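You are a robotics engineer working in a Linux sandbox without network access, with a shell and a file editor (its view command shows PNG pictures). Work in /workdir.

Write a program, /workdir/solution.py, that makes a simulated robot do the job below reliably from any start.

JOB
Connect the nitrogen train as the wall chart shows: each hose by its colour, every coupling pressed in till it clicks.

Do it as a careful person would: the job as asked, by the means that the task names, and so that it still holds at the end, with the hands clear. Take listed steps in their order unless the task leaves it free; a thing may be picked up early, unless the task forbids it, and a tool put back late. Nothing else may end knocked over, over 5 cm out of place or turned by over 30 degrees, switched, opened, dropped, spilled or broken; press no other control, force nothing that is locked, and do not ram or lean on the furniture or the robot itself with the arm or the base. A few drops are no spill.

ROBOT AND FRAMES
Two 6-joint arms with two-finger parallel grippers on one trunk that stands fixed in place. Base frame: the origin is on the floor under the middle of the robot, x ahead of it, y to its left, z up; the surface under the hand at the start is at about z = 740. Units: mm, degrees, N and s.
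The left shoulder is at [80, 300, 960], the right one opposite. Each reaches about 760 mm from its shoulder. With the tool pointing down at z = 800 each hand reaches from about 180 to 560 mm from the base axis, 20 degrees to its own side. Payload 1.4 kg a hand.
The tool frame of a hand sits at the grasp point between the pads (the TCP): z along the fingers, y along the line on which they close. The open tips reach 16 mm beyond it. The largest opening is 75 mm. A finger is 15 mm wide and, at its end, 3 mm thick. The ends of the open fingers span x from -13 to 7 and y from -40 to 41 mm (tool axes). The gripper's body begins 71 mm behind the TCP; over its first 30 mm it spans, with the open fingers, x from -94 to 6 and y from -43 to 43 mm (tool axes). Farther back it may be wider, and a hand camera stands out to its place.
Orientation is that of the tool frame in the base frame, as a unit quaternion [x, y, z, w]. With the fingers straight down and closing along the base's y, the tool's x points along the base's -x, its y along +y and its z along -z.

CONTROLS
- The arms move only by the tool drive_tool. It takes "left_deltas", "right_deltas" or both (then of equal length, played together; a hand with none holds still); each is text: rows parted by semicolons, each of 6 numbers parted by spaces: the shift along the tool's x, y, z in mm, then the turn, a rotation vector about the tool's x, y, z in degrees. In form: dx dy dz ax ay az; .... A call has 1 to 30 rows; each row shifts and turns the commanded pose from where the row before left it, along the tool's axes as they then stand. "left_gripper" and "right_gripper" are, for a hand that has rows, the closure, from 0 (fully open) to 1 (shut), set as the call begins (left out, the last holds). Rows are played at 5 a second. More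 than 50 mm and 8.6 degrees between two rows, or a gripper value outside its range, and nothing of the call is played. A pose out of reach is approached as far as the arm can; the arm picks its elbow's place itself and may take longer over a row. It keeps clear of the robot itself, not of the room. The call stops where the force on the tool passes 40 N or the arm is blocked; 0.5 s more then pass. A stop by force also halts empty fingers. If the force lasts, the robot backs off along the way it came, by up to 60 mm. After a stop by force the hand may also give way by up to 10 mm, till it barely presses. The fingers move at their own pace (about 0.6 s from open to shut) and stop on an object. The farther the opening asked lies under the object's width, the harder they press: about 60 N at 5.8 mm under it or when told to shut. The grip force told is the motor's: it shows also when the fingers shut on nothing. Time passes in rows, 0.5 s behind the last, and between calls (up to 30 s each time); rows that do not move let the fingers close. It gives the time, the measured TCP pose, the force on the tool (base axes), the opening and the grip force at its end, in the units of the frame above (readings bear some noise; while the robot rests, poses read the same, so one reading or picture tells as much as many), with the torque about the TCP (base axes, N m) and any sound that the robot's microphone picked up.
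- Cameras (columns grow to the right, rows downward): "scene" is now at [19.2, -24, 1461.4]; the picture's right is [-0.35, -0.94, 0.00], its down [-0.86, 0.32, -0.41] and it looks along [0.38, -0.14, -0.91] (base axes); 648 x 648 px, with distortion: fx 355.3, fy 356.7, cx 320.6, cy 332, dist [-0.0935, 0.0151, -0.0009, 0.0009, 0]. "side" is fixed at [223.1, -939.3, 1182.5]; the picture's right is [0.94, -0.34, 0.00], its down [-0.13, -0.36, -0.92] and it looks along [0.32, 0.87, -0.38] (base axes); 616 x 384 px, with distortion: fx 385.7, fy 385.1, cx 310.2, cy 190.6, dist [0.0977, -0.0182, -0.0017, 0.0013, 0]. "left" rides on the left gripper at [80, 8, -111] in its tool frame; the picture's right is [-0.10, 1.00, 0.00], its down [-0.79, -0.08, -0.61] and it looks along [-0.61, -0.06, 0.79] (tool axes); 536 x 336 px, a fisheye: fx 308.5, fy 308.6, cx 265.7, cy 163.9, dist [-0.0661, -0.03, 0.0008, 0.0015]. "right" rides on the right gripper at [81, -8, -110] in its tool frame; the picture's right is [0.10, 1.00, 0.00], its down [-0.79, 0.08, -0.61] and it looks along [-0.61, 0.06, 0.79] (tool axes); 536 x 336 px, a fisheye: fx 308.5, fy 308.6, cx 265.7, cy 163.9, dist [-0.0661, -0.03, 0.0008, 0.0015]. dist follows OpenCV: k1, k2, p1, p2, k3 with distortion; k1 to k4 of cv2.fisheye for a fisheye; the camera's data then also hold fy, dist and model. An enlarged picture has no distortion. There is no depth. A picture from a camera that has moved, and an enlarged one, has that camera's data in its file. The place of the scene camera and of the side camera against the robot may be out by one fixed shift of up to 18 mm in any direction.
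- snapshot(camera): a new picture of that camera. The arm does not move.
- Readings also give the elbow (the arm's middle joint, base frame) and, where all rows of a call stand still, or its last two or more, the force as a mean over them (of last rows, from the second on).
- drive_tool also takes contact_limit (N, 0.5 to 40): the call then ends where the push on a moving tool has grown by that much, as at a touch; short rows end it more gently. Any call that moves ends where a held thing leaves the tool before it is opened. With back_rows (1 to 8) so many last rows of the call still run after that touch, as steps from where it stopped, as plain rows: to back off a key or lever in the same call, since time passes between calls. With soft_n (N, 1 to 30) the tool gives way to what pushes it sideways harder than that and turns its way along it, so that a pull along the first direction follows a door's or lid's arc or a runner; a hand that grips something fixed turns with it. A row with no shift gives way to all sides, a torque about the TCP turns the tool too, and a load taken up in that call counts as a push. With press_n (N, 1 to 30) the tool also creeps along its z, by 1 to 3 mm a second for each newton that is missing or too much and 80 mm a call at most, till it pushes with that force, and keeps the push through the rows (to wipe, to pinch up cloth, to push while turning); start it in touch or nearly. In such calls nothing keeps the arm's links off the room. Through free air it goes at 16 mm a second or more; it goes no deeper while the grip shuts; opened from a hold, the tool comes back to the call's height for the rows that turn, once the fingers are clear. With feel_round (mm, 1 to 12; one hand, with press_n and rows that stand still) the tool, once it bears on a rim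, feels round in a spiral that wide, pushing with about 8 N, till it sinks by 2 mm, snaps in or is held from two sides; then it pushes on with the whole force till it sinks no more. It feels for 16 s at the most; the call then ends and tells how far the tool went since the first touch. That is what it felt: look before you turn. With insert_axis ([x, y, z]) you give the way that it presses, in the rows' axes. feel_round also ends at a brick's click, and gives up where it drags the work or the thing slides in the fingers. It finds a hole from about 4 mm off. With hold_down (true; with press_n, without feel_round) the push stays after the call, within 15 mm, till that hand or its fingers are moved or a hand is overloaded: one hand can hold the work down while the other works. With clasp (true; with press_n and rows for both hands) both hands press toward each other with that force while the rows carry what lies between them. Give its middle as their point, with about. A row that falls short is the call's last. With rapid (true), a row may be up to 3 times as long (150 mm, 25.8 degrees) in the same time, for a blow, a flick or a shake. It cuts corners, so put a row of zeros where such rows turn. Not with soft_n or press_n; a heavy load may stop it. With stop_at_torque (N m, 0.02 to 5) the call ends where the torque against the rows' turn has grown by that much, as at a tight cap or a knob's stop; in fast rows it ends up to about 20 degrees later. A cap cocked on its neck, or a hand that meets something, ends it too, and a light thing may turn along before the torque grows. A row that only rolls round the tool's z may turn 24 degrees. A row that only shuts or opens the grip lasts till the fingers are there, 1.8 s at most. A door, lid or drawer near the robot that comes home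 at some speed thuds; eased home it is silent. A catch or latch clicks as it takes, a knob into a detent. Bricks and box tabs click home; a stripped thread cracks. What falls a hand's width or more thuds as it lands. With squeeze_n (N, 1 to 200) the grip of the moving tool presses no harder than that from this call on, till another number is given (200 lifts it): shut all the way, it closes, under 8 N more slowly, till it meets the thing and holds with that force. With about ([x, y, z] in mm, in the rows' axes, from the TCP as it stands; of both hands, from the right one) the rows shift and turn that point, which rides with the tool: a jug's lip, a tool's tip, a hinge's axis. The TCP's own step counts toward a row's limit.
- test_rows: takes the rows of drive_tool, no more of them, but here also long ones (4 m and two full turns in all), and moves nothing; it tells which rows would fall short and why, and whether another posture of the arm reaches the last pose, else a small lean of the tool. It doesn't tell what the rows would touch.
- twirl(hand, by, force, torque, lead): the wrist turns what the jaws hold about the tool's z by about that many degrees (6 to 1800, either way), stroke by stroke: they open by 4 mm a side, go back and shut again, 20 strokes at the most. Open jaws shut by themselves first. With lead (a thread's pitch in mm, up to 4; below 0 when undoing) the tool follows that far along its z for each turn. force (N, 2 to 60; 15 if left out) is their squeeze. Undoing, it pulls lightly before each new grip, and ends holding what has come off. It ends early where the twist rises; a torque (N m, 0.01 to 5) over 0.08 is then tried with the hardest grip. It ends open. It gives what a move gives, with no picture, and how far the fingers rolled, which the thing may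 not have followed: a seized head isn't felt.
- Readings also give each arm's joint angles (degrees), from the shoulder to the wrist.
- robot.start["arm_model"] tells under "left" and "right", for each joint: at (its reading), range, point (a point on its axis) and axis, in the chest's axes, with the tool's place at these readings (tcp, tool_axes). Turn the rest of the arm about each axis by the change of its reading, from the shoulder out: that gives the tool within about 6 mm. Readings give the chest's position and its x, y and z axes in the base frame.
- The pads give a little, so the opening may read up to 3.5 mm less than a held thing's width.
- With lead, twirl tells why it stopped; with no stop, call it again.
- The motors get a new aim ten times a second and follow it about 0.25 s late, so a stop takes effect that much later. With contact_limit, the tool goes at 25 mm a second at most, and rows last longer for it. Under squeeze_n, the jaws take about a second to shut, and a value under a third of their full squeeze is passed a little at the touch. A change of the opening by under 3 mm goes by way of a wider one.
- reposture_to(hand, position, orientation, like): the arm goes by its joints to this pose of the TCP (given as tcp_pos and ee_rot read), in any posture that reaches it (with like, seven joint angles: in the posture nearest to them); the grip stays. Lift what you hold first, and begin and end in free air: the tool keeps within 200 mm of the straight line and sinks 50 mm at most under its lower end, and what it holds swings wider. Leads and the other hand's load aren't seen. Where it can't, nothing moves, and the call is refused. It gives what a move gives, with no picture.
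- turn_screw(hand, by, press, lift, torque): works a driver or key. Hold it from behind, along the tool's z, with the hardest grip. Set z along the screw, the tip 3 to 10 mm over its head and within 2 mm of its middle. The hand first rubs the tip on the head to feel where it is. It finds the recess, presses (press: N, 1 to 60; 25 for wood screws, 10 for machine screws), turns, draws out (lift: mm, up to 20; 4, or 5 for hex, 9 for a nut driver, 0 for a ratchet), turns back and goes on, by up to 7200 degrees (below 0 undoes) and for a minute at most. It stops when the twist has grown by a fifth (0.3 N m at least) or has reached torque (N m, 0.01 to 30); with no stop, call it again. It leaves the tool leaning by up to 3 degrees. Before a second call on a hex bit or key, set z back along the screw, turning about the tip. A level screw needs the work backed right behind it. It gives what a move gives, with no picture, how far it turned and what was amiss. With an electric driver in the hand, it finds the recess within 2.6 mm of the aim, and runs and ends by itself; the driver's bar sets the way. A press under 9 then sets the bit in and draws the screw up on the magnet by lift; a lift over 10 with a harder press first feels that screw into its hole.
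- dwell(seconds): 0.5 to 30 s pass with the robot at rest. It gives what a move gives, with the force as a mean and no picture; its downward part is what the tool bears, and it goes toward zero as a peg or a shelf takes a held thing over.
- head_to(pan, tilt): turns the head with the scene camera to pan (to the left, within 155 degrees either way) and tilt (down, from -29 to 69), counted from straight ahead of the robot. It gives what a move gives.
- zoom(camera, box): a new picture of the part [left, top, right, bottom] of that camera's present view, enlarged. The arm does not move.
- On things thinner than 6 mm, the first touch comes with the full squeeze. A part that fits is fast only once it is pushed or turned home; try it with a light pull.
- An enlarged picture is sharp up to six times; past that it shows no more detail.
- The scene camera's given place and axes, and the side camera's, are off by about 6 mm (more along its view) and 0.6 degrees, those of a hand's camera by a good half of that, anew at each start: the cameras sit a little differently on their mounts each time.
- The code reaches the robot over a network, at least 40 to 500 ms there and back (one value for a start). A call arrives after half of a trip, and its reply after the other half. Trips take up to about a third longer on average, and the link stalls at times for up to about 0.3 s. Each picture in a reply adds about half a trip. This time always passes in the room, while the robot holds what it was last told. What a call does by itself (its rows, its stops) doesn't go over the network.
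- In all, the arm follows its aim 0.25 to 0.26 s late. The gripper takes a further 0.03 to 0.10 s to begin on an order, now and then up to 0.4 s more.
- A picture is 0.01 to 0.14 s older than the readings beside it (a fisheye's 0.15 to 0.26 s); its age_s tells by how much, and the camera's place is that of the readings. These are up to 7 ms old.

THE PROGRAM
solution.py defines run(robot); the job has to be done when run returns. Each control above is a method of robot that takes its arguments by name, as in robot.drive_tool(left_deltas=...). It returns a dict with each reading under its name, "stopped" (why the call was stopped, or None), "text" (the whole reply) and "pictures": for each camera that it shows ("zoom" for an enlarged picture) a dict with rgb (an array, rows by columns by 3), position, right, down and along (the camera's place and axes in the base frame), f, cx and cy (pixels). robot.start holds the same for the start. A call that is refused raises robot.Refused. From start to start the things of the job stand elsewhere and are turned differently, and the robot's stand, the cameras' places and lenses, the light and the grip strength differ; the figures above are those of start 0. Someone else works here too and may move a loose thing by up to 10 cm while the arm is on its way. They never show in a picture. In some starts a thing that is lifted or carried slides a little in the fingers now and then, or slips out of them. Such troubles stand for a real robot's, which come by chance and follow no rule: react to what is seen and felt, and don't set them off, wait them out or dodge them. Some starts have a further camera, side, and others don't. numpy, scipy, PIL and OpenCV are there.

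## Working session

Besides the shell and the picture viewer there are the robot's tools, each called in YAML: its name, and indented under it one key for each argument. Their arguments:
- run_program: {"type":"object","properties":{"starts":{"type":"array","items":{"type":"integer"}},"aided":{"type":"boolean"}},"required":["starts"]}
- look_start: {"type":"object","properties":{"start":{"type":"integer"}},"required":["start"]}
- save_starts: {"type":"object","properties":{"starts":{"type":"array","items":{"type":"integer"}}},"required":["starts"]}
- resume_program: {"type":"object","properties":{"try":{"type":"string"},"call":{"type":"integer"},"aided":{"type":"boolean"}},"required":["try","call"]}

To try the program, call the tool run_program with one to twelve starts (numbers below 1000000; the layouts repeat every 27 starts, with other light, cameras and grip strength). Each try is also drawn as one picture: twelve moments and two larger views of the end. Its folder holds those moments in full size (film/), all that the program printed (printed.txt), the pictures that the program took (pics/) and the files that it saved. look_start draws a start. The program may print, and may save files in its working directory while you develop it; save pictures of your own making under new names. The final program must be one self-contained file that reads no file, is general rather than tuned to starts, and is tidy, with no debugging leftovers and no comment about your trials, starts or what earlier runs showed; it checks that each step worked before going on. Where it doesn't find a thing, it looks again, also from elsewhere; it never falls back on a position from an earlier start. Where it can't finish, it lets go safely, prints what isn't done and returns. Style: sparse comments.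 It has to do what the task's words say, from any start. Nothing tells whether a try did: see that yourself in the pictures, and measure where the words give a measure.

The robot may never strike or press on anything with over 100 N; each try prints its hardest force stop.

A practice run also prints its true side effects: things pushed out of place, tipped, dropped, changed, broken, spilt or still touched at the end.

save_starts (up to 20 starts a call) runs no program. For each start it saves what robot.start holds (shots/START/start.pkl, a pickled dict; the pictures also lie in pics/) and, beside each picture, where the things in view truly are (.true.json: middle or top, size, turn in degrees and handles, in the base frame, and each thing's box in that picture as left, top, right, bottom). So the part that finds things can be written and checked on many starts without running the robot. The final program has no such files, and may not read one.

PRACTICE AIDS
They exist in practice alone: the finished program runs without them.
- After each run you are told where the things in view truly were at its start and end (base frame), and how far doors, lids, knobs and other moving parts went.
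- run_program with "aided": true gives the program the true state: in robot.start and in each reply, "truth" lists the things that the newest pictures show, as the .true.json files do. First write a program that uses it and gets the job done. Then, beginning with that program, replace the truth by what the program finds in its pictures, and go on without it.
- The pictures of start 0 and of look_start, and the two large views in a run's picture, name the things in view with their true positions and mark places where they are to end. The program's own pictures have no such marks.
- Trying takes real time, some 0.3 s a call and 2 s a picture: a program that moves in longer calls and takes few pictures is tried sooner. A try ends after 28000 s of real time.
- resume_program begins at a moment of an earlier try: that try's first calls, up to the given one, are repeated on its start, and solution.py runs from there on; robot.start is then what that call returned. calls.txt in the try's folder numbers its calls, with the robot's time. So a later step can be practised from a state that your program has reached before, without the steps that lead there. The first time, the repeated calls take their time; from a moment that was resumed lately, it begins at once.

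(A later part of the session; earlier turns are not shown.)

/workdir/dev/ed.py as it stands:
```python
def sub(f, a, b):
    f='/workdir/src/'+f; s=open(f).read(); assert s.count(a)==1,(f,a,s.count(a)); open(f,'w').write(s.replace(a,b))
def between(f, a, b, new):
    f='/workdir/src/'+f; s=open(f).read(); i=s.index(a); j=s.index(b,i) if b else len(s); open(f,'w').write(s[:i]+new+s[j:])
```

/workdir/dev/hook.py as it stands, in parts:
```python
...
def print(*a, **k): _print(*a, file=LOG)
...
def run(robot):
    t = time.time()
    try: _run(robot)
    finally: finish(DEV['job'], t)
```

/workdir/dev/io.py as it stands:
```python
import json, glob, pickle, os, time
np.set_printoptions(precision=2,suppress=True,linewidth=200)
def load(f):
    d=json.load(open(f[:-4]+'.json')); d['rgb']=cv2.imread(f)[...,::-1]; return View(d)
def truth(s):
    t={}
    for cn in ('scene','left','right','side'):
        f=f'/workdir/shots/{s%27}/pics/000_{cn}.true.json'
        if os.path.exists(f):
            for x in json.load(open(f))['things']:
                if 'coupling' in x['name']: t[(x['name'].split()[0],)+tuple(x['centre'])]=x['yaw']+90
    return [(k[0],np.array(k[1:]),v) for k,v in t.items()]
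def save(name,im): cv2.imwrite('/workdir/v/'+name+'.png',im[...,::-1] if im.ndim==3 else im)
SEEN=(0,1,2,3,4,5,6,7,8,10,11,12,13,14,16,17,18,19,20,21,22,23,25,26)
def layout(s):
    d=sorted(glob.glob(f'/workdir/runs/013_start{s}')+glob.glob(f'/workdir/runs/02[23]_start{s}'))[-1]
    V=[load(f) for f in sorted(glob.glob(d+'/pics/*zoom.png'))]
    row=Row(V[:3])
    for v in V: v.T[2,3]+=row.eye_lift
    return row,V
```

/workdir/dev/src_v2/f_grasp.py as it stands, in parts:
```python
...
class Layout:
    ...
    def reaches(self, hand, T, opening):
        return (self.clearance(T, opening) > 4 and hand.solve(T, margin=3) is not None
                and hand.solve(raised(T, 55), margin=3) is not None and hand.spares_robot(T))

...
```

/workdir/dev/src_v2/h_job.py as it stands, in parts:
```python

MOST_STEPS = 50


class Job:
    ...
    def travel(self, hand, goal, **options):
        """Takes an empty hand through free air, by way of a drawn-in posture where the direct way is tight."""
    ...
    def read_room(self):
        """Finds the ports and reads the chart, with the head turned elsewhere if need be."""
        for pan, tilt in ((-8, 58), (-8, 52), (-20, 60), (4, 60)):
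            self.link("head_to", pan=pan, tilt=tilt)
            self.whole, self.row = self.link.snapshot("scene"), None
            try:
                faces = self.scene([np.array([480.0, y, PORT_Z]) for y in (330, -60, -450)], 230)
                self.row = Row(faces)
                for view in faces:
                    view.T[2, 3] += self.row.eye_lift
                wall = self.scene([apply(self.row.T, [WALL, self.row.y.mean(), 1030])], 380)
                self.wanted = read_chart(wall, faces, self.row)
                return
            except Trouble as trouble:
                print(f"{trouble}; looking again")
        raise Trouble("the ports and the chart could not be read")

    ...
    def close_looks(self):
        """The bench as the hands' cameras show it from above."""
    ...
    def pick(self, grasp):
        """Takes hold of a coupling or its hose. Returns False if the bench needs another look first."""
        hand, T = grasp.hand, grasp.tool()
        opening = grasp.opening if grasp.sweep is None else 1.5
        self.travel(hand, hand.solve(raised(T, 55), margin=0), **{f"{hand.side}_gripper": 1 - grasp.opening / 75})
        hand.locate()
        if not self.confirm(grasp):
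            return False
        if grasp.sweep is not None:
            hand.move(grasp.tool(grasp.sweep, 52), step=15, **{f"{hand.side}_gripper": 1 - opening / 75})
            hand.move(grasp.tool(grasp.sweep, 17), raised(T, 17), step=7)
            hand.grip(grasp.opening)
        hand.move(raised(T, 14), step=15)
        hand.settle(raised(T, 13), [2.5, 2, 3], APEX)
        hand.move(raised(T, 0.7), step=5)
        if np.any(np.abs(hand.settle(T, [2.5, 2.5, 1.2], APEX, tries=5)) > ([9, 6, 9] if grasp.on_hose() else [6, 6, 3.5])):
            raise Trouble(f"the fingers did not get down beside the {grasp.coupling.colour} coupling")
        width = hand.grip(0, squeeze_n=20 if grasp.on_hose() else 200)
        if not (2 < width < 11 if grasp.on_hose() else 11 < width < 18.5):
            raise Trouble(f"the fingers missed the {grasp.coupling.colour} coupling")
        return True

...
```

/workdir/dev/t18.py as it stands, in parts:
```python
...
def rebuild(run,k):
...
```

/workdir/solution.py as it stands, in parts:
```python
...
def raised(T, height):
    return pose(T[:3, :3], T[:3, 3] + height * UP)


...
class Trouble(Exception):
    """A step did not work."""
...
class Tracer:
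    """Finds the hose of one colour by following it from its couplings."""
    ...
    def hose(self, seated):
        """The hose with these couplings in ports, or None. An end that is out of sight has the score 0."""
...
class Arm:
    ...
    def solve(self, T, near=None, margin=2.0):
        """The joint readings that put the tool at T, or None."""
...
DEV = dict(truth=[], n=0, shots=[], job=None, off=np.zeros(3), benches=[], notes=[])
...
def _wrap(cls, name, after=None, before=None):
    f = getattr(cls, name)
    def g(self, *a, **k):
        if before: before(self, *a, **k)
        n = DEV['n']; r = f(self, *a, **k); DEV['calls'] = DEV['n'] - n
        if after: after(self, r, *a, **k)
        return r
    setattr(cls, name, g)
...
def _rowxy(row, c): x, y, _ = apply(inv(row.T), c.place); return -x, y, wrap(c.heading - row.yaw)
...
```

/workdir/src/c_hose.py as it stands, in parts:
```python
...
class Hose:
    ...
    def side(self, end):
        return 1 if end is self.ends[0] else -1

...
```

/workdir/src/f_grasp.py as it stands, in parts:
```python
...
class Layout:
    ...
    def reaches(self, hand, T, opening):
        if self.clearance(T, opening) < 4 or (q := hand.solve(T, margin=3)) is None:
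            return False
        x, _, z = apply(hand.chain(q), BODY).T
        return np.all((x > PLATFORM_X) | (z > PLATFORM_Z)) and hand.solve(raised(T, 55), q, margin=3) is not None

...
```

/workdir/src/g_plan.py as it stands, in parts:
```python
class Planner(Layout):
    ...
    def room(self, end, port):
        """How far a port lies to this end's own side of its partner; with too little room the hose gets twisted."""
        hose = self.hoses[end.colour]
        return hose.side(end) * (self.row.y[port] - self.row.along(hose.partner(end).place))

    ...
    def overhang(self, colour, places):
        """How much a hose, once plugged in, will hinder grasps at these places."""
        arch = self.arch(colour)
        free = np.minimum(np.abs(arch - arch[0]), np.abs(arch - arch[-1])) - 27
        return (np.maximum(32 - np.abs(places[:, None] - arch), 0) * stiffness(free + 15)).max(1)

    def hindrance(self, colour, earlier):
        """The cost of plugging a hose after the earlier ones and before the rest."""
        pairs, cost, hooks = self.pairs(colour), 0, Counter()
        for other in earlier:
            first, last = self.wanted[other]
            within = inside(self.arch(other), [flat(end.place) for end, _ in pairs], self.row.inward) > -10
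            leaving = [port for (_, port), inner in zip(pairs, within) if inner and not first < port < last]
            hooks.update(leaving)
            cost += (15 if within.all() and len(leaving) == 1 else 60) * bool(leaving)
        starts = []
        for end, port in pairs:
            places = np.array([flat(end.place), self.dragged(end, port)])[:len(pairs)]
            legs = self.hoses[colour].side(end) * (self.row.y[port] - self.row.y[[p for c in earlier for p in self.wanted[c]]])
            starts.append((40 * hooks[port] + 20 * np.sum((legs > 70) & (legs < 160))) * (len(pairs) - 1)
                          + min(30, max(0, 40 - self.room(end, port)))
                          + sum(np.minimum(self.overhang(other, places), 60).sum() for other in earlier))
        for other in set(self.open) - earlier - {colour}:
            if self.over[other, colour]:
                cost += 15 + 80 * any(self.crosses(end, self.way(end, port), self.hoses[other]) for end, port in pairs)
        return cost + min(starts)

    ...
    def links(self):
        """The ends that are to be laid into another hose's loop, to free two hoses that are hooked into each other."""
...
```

View /workdir/v/s.png

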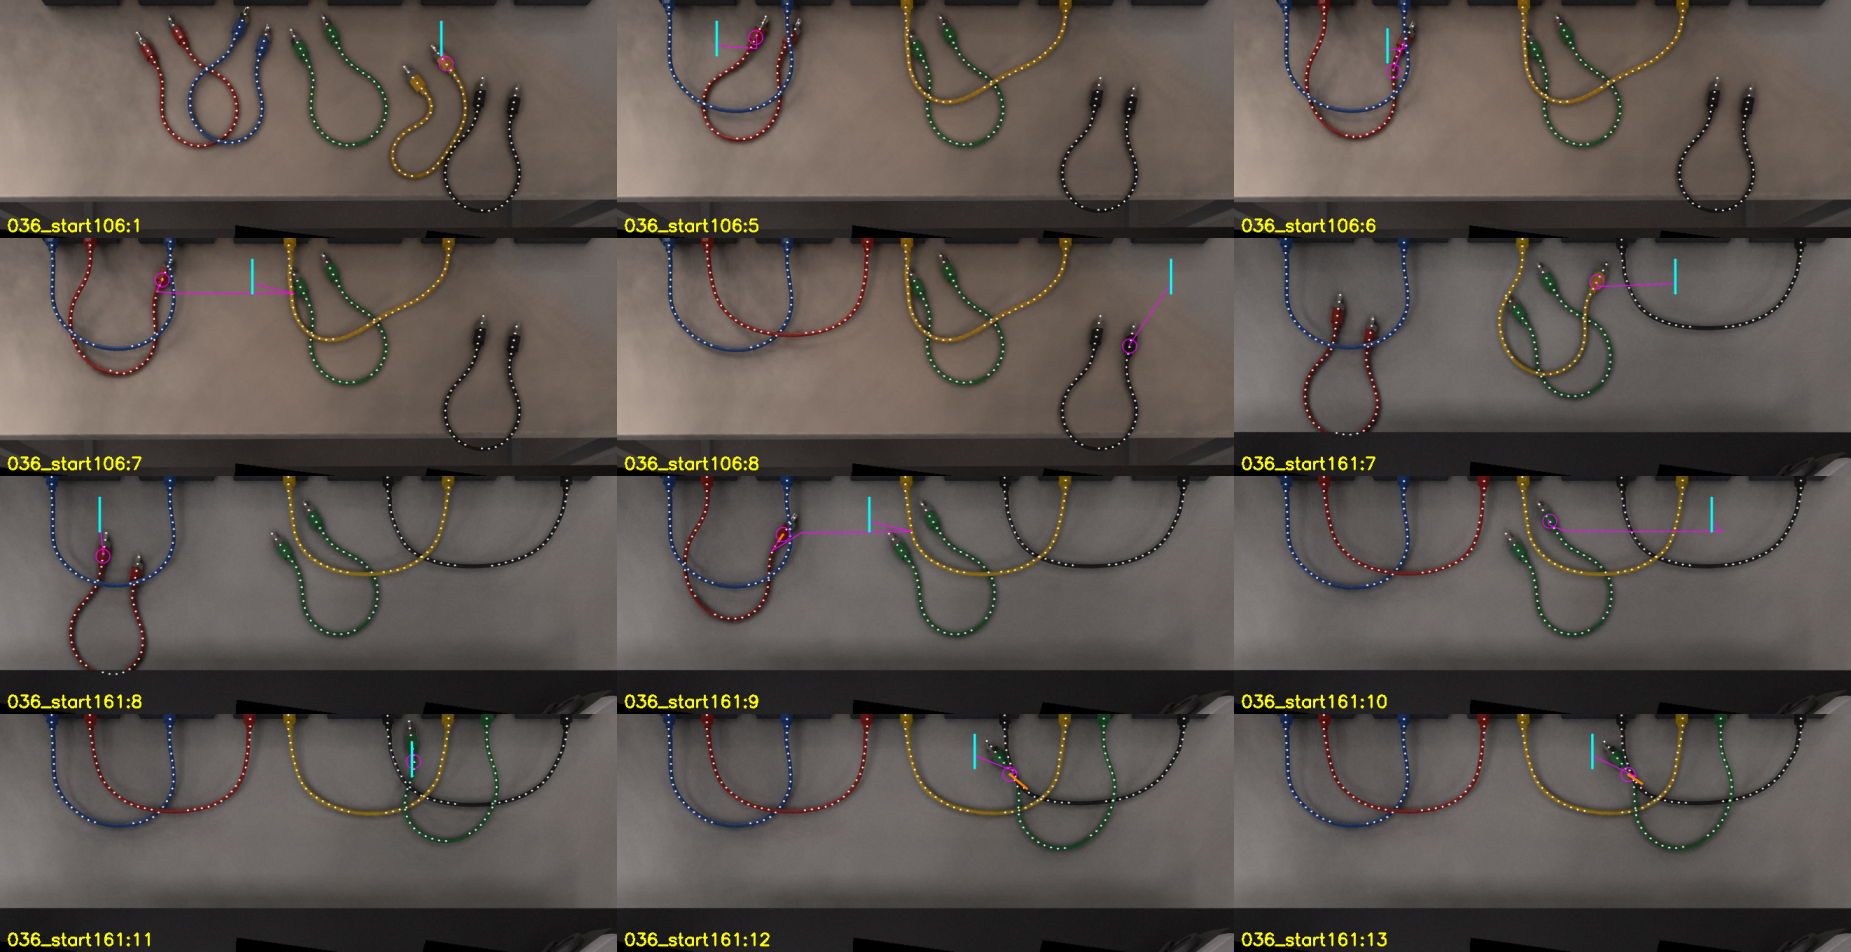

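```bash
cd /workdir && cat > dev/t26.py <<'EOF'
# order of hoses vs trouble
import glob,re,sys,collections
rows=[]
for f in sorted(glob.glob('/workdir/runs/02[78]*/log.txt')+glob.glob('/workdir/runs/03*/log.txt')+glob.glob('/workdir/runs/04*/log.txt')):
    L=open(f).read().split('\n'); order=[]; cur=None; hard=collections.Counter(); fail=collections.Counter()
    for l in L:
        m=re.search(r'(PLUG|LAY) \w+ (\w+)\(.*cost(-?\d+)',l)
        if m: cur=m.group(2); hard[cur]+=int(m.group(3))>18
        m=re.search(r'probe (\d) .*SNAP',l)
        if m: order.append(int(m.group(1)))
        if 'trying again' in l and 'left the tool' not in l: fail[cur]+=1
    if len(order)<10: continue
    C={0:'B',2:'B',1:'R',3:'R',4:'Y',7:'Y',5:'G',8:'G',6:'K',9:'K'}
    o=lambda s:''.join(dict.fromkeys(C[p] for p in order if C[p] in s)); p=lambda s:''.join(str(p) for p in order if C[p] in s)
    n=lambda c,s:sum(c[k] for k in s)
    rows.append((o('YGK'),p('YGK'),n(hard,('yellow','green','black')),n(fail,('yellow','green','black')),o('BR'),p('BR'),n(hard,('red','blue')),n(fail,('red','blue')),f.split('start')[1].split('/')[0]))
for a in (0,4):
    for k in sorted({r[a] for r in rows}): print(k,' '.join('%s:%s(%d,%d)'%(r[8],r[a+1],r[a+2],r[a+3]) for r in rows if r[a]==k))
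EOF
python3 dev/t26.py
```

```text
GYK 34:857469(0,0) 39:857496(0,1) 45:854796(2,0) 62:854796(1,0) 63:857496(0,1) 64:854796(0,0) 68:854796(0,1) 69:857496(1,0) 73:857496(0,0) 75:857469(0,0) 78:857496(0,0) 79:857469(0,0) 105:857496(0,0) 123:857496(0,0) 150:857496(0,0) 181:857496(0,0) 189:857496(0,0)
KYG 40:967485(11,6) 44:967458(2,2) 59:697485(5,1) 161:964785(2,1)
YGK 29:748596(0,0) 49:475896(0,0)
YKG 31:749685(1,0) 33:749685(0,0) 47:749685(5,2) 50:749658(0,0) 65:479658(0,0) 70:479658(0,0) 106:749658(4,2) 109:479658(0,0) 140:749685(1,0) 166:749685(1,0) 174:749685(0,0) 194:749685(1,0)
BR 31:0213(1,0) 33:0213(0,1) 34:0213(0,0) 40:0213(0,0) 44:0213(1,0) 47:0213(1,0) 50:0213(0,0) 59:0213(0,0) 62:0213(0,0) 68:0213(0,0) 70:0213(0,0) 75:0213(0,0) 78:0213(0,0) 79:0213(0,0) 105:0213(0,0) 106:0213(0,0) 161:0213(0,0) 166:0213(2,1)
RB 29:1302(0,0) 39:3120(0,0) 45:1302(0,0) 49:1320(1,1) 63:3102(1,0) 64:3120(0,0) 65:3102(0,0) 69:3120(0,0) 73:1302(2,1) 109:1302(0,0) 123:3120(0,0) 140:3120(0,0) 150:3102(0,0) 174:3120(0,0) 181:1320(1,1) 189:1320(0,0) 194:3120(0,0)
```

```bash
cd /workdir && python3 - <<'EOF'
exec(open('/workdir/dev/ed.py').read())
between('g_plan.py','''            legs = self.hoses[colour].side(end)''','''        for other in set(self.open)''','''            starts.append((40 * hooks[port] + self.crowding(end, port, earlier)) * (len(pairs) - 1)
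                          + min(30, max(0, 40 - self.room(end, port)))
                          + sum(np.minimum(self.overhang(other, places), 60).sum() for other in earlier))
''')
sub('g_plan.py','''    def hindrance(self''','''    def crowding(self, end, port, earlier):
        """The cost of dragging the partner of this end in among the legs and arches of earlier hoses."""
        ports = np.array([self.wanted[colour] for colour in earlier], int).reshape(-1, 2)
        legs = self.hoses[end.colour].side(end) * (self.row.y[port] - self.row.y[ports]) - 115
        return 20 * np.sum(np.abs(legs) < 45) + 45 * (np.sum(legs.prod(1) < 0) > 1)

    def hindrance(self''')
EOF
cat > dev/t27.py <<'EOF'
# planned order at the first survey without links, for each logged run
import sys; A=sys.argv[1:]; sys.argv=sys.argv[:1]
exec(open('/workdir/dev/t18.py').read())
_say=lambda *a:None
from multiprocessing import Pool
def one(run):
    for k in (1,2,3,4):
        job,p=rebuild(run,k)
        if not list(p.links()): break
    out=[]
    for grp in (('yellow','green','black'),('blue','red')):
        o=[]
        for P in permutations([c for c in grp if c in p.open]):
            o.append((sum(p.hindrance(c,frozenset(P[:i])) for i,c in enumerate(P)),''.join('K' if c=='black' else c[0].upper() for c in P)))
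        out+=['%s %.0f'%(b,a) for a,b in sorted(o)[:3]]+['|']
    return '%2d %s %d %s'%(int(run.split('start')[1])%27,run,k,' '.join(out))
runs={}
for d in sorted(glob.glob('/workdir/runs/0[23][0678]_*/states.pkl')):
    r=d.split('/')[3]
    if r[:3] in('027','028','030','036') and 'start35' not in r: runs[int(r.split('start')[1])%27]=r
with Pool(4) as P: print('\n'.join(sorted(P.map(one,runs.values()))))
EOF
python3 dev/t27.py
```

```text
 0 036_start189 1 GYK 82 KGY 130 GKY 132 | BR 39 RB 60 |
 1 036_start109 2 YGK 79 GYK 91 YKG 127 | RB 100 BR 134 |
 2 027_start29 2 YGK 24 GYK 61 YKG 72 | RB 97 BR 134 |
 4 036_start166 2 YGK 117 GYK 152 YKG 165 | RB 152 BR 170 |
 5 036_start194 1 YKG 178 KYG 202 KGY 206 | RB 55 BR 55 |
 6 027_start33 1 YGK 57 GYK 80 YKG 85 | RB 55 BR 63 |
 7 027_start34 1 GYK 77 YGK 152 YKG 163 | RB 61 BR 75 |
 8 030_start62 1 GYK 88 YGK 145 YKG 170 | BR 42 RB 55 |
 9 030_start63 1 GYK 58 YGK 128 GKY 143 | RB 55 BR 75 |
10 030_start64 1 GYK 64 GKY 134 KGY 137 | RB 55 BR 75 |
11 030_start65 1 YGK 91 GYK 101 YKG 128 | RB 104 BR 123 |
12 036_start174 1 GYK 78 YGK 149 YKG 169 | RB 52 BR 75 |
13 028_start40 1 KYG 193 KGY 205 YKG 206 | RB 55 BR 64 |
14 030_start68 1 GYK 61 YGK 77 GKY 102 | BR 39 RB 195 |
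15 036_start150 1 GYK 57 GKY 142 KGY 145 | RB 55 BR 75 |
16 030_start70 1 YGK 77 GYK 97 YKG 125 | BR 75 RB 160 |
17 028_start44 2 GYK 162 YGK 169 KGY 174 | BR 75 RB 100 |
18 028_start45 4 GYK 181 YGK 181 YKG 198 | RB 95 BR 181 |
19 036_start181 2 GYK 107 YGK 156 YKG 187 | RB 61 BR 65 |
20 028_start47 1 GYK 187 YGK 189 YKG 214 | BR 75 RB 100 |
21 030_start75 1 GYK 91 YGK 126 YKG 170 | BR 39 RB 55 |
22 028_start49 3 YGK 31 YKG 74 KYG 105 | BR 52 RB 55 |
23 028_start50 2 YGK 69 YKG 87 KYG 157 | BR 39 RB 55 |
24 036_start105 2 GYK 73 YGK 84 YKG 133 | BR 39 RB 55 |
25 036_start106 1 GYK 84 YGK 98 YKG 125 | BR 45 RB 255 |
26 036_start161 1 KYG 203 YKG 207 KGY 218 | BR 39 RB 55 |
```

```bash
cd /workdir && python3 dev/t18.py 036_start194 1 028_start40 1 036_start161 1 028_start44 2 028_start45 4 028_start47 1 2>&1 | sed 's/ sweep None retreat (0,0)//' | cut -c1-250
```

```text
[46 0s] SURVEY 2 red(101,-11,-40) red(132,-50,-40) yel(29,-419,-36) yel(58,-459,-36) gre(111,-304,34) gre(84,-347,32) blu(81,-162,14) blu(69,-211,14) bla(44,-514,-6) bla(48,-563,-8)  
036_start194 1 left red(132,-50,-40) st-3 tilt44 turn0 open32 cost-4 3 4 {'red': 233, 'yel': 233, 'gre': 300, 'blu': 234, 'bla': 257} [130, 35, 80, 8, 43, 78] t0.1
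[62 0s] SURVEY 4 red(84,-51,16) red(71,-100,14) yel(137,-416,6) yel(127,-459,8) gre(116,-300,30) gre(92,-344,30) blu(57,-171,14) blu(45,-220,14) bla(45,-527,-2) bla(52,-576,-2)  
028_start40 1 left red(84,-51,16) st-3 tilt44 turn0 open32 cost-5 1 4 {'red': 248, 'yel': 261, 'gre': 283, 'blu': 258, 'bla': 248} [1, 36, 71, 6, 41, 76] t0.1
[46 0s] SURVEY 6 red(129,-28,-10) red(137,-77,-10) yel(58,-414,-32) yel(88,-448,-28) gre(103,-291,36) gre(57,-333,32) blu(89,-148,10) blu(80,-197,8) bla(33,-525,-6) bla(37,-576,-6)  
036_start161 1 left blue(89,-148,10) st-3 tilt44 turn0 open32 cost-3 0 4 {'red': 258, 'yel': 246, 'gre': 297, 'blu': 243, 'bla': 243} [7, 42, 77, 143, 48, 93] t0.1
[64 0s] SURVEY 8 red(65,16,-0) red(68,-34,-4) yel(55,-324,12) yel(67,-454,-22) gre(158,-334,40) gre(139,-350,54) blu(82,-202,-2) blu(83,-251,-0) bla(194,-596,28) bla(172,-641,28)  
028_start44 2 left blue(82,-202,-2) st-3 tilt44 turn0 open32 cost-2 0 4 {'red': 262, 'yel': 244, 'gre': 237, 'blu': 237, 'bla': 249} [9, 44, 79, 161, 66, 111] t0.3
[100 0s] SURVEY 10 red(33,-64,-6) red(39,-114,-6) yel(117,-506,26) yel(112,-589,14) gre(127,-256,28) gre(95,-308,22) blu(169,-202,32) blu(160,-301,8) bla(87,-545,32) bla(49,-587,30)  
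028_start45 4 left red(33,-64,-6) st-3 tilt44 turn0 open32 cost-6 1 4 {'red': 181, 'yel': 181, 'gre': 181, 'blu': 362, 'bla': 223} [2, 37, 72, 5, 40, 75] t0.1
[46 0s] SURVEY 12 red(71,12,34) red(44,-31,32) yel(108,-488,-28) yel(109,-531,-20) gre(69,-330,32) gre(53,-365,36) blu(63,-207,-10) blu(74,-256,-12) bla(149,-605,16) bla(140,-655,14)  
028_start47 1 right green(53,-365,36) st-3 tilt44 turn0 open32 cost-3 SPOT 4 {'red': 287, 'yel': 264, 'gre': 262, 'blu': 262, 'bla': 335} [143, 48, 93, 78, 113, 148] t0.3
```

View /workdir/v/s.png

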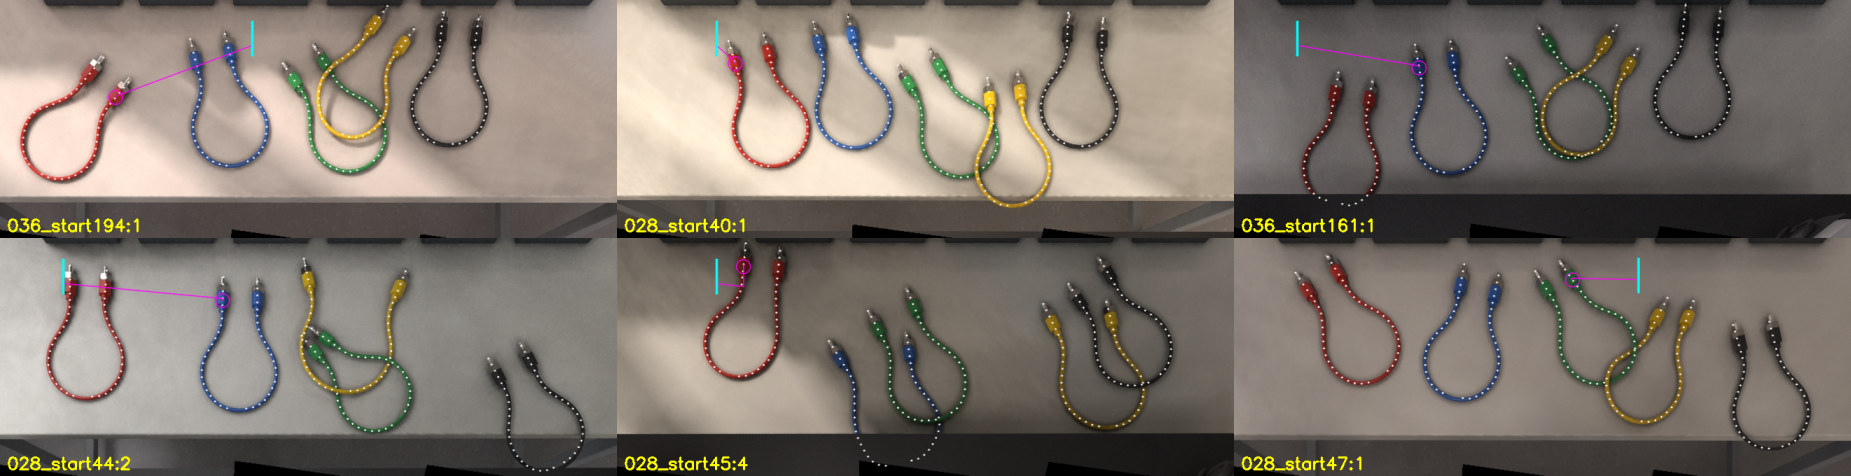

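```bash
cd /workdir && python3 - <<'EOF'
exec(open('/workdir/dev/ed.py').read())
sub('h_job.py','''        self.travel(hand, hand.solve(raised(T, 55), margin=0), **{f"{hand.side}_gripper": 1 - grasp.opening / 75})
''','''        if (above := hand.solve(raised(T, 55), margin=0)) is None:
            raise Trouble(f"the {hand.side} arm can't reach the {grasp.coupling.colour} coupling")
        self.travel(hand, above, **{f"{hand.side}_gripper": 1 - grasp.opening / 75})
''')
sub('f_grasp.py',"hand.solve(raised(T, 55), q, margin=3)","hand.solve(raised(T, 55), margin=3)")
sub('h_job.py',"MOST_STEPS = 50\n","MOST_STEPS = 50\nMISHAPS = (Trouble, ValueError, IndexError, cv2.error)  # An odd picture can also upset the numerics.\n")
sub('h_job.py','''            except Trouble as trouble:
                print(f"{trouble}; looking again")''','''            except MISHAPS as trouble:
                print(f"{trouble}; looking again")''')
sub('h_job.py','''            except Trouble as trouble:
                print(f"{trouble}; drawing back")''','''            except MISHAPS as trouble:
                print(f"{trouble}; drawing back")''')
sub('h_job.py','''    except Trouble as trouble:
        print(trouble)''','''    except MISHAPS as trouble:
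        print(trouble)''')
EOF
cat > dev/x10.py <<'EOF'

def _cl(self, p):
    if len(DEV['benches']) == 1:
        B = self.close_looks()
        cv2.imwrite('close.jpg', np.vstack([b.image[:, :, ::-1] for b in B]))
        for c in self.wanted:
            H = [Tracer(b, c).hose([]) for b in B]; h = max(filter(None, H), key=lambda h: h.score, default=None)
            _say('CLOSE', c, ['%.2f' % x.score if x else None for x in H], h and ['(%.0f,%.0f,%.0f|%.2f)' % (*_rowxy(self.row, e), e.score) for e in h.ends])
_wrap(Job, 'survey', _cl)
EOF
./build.sh dev; cat x.sh; cat dev/x10.py >> solution.py; python3 -c "import ast;ast.parse(open('/workdir/solution.py').read())"
```

```text
#!/bin/sh
cd /workdir; ./build.sh dev; cat dev/xlib.py dev/$1.py >> solution.py
```

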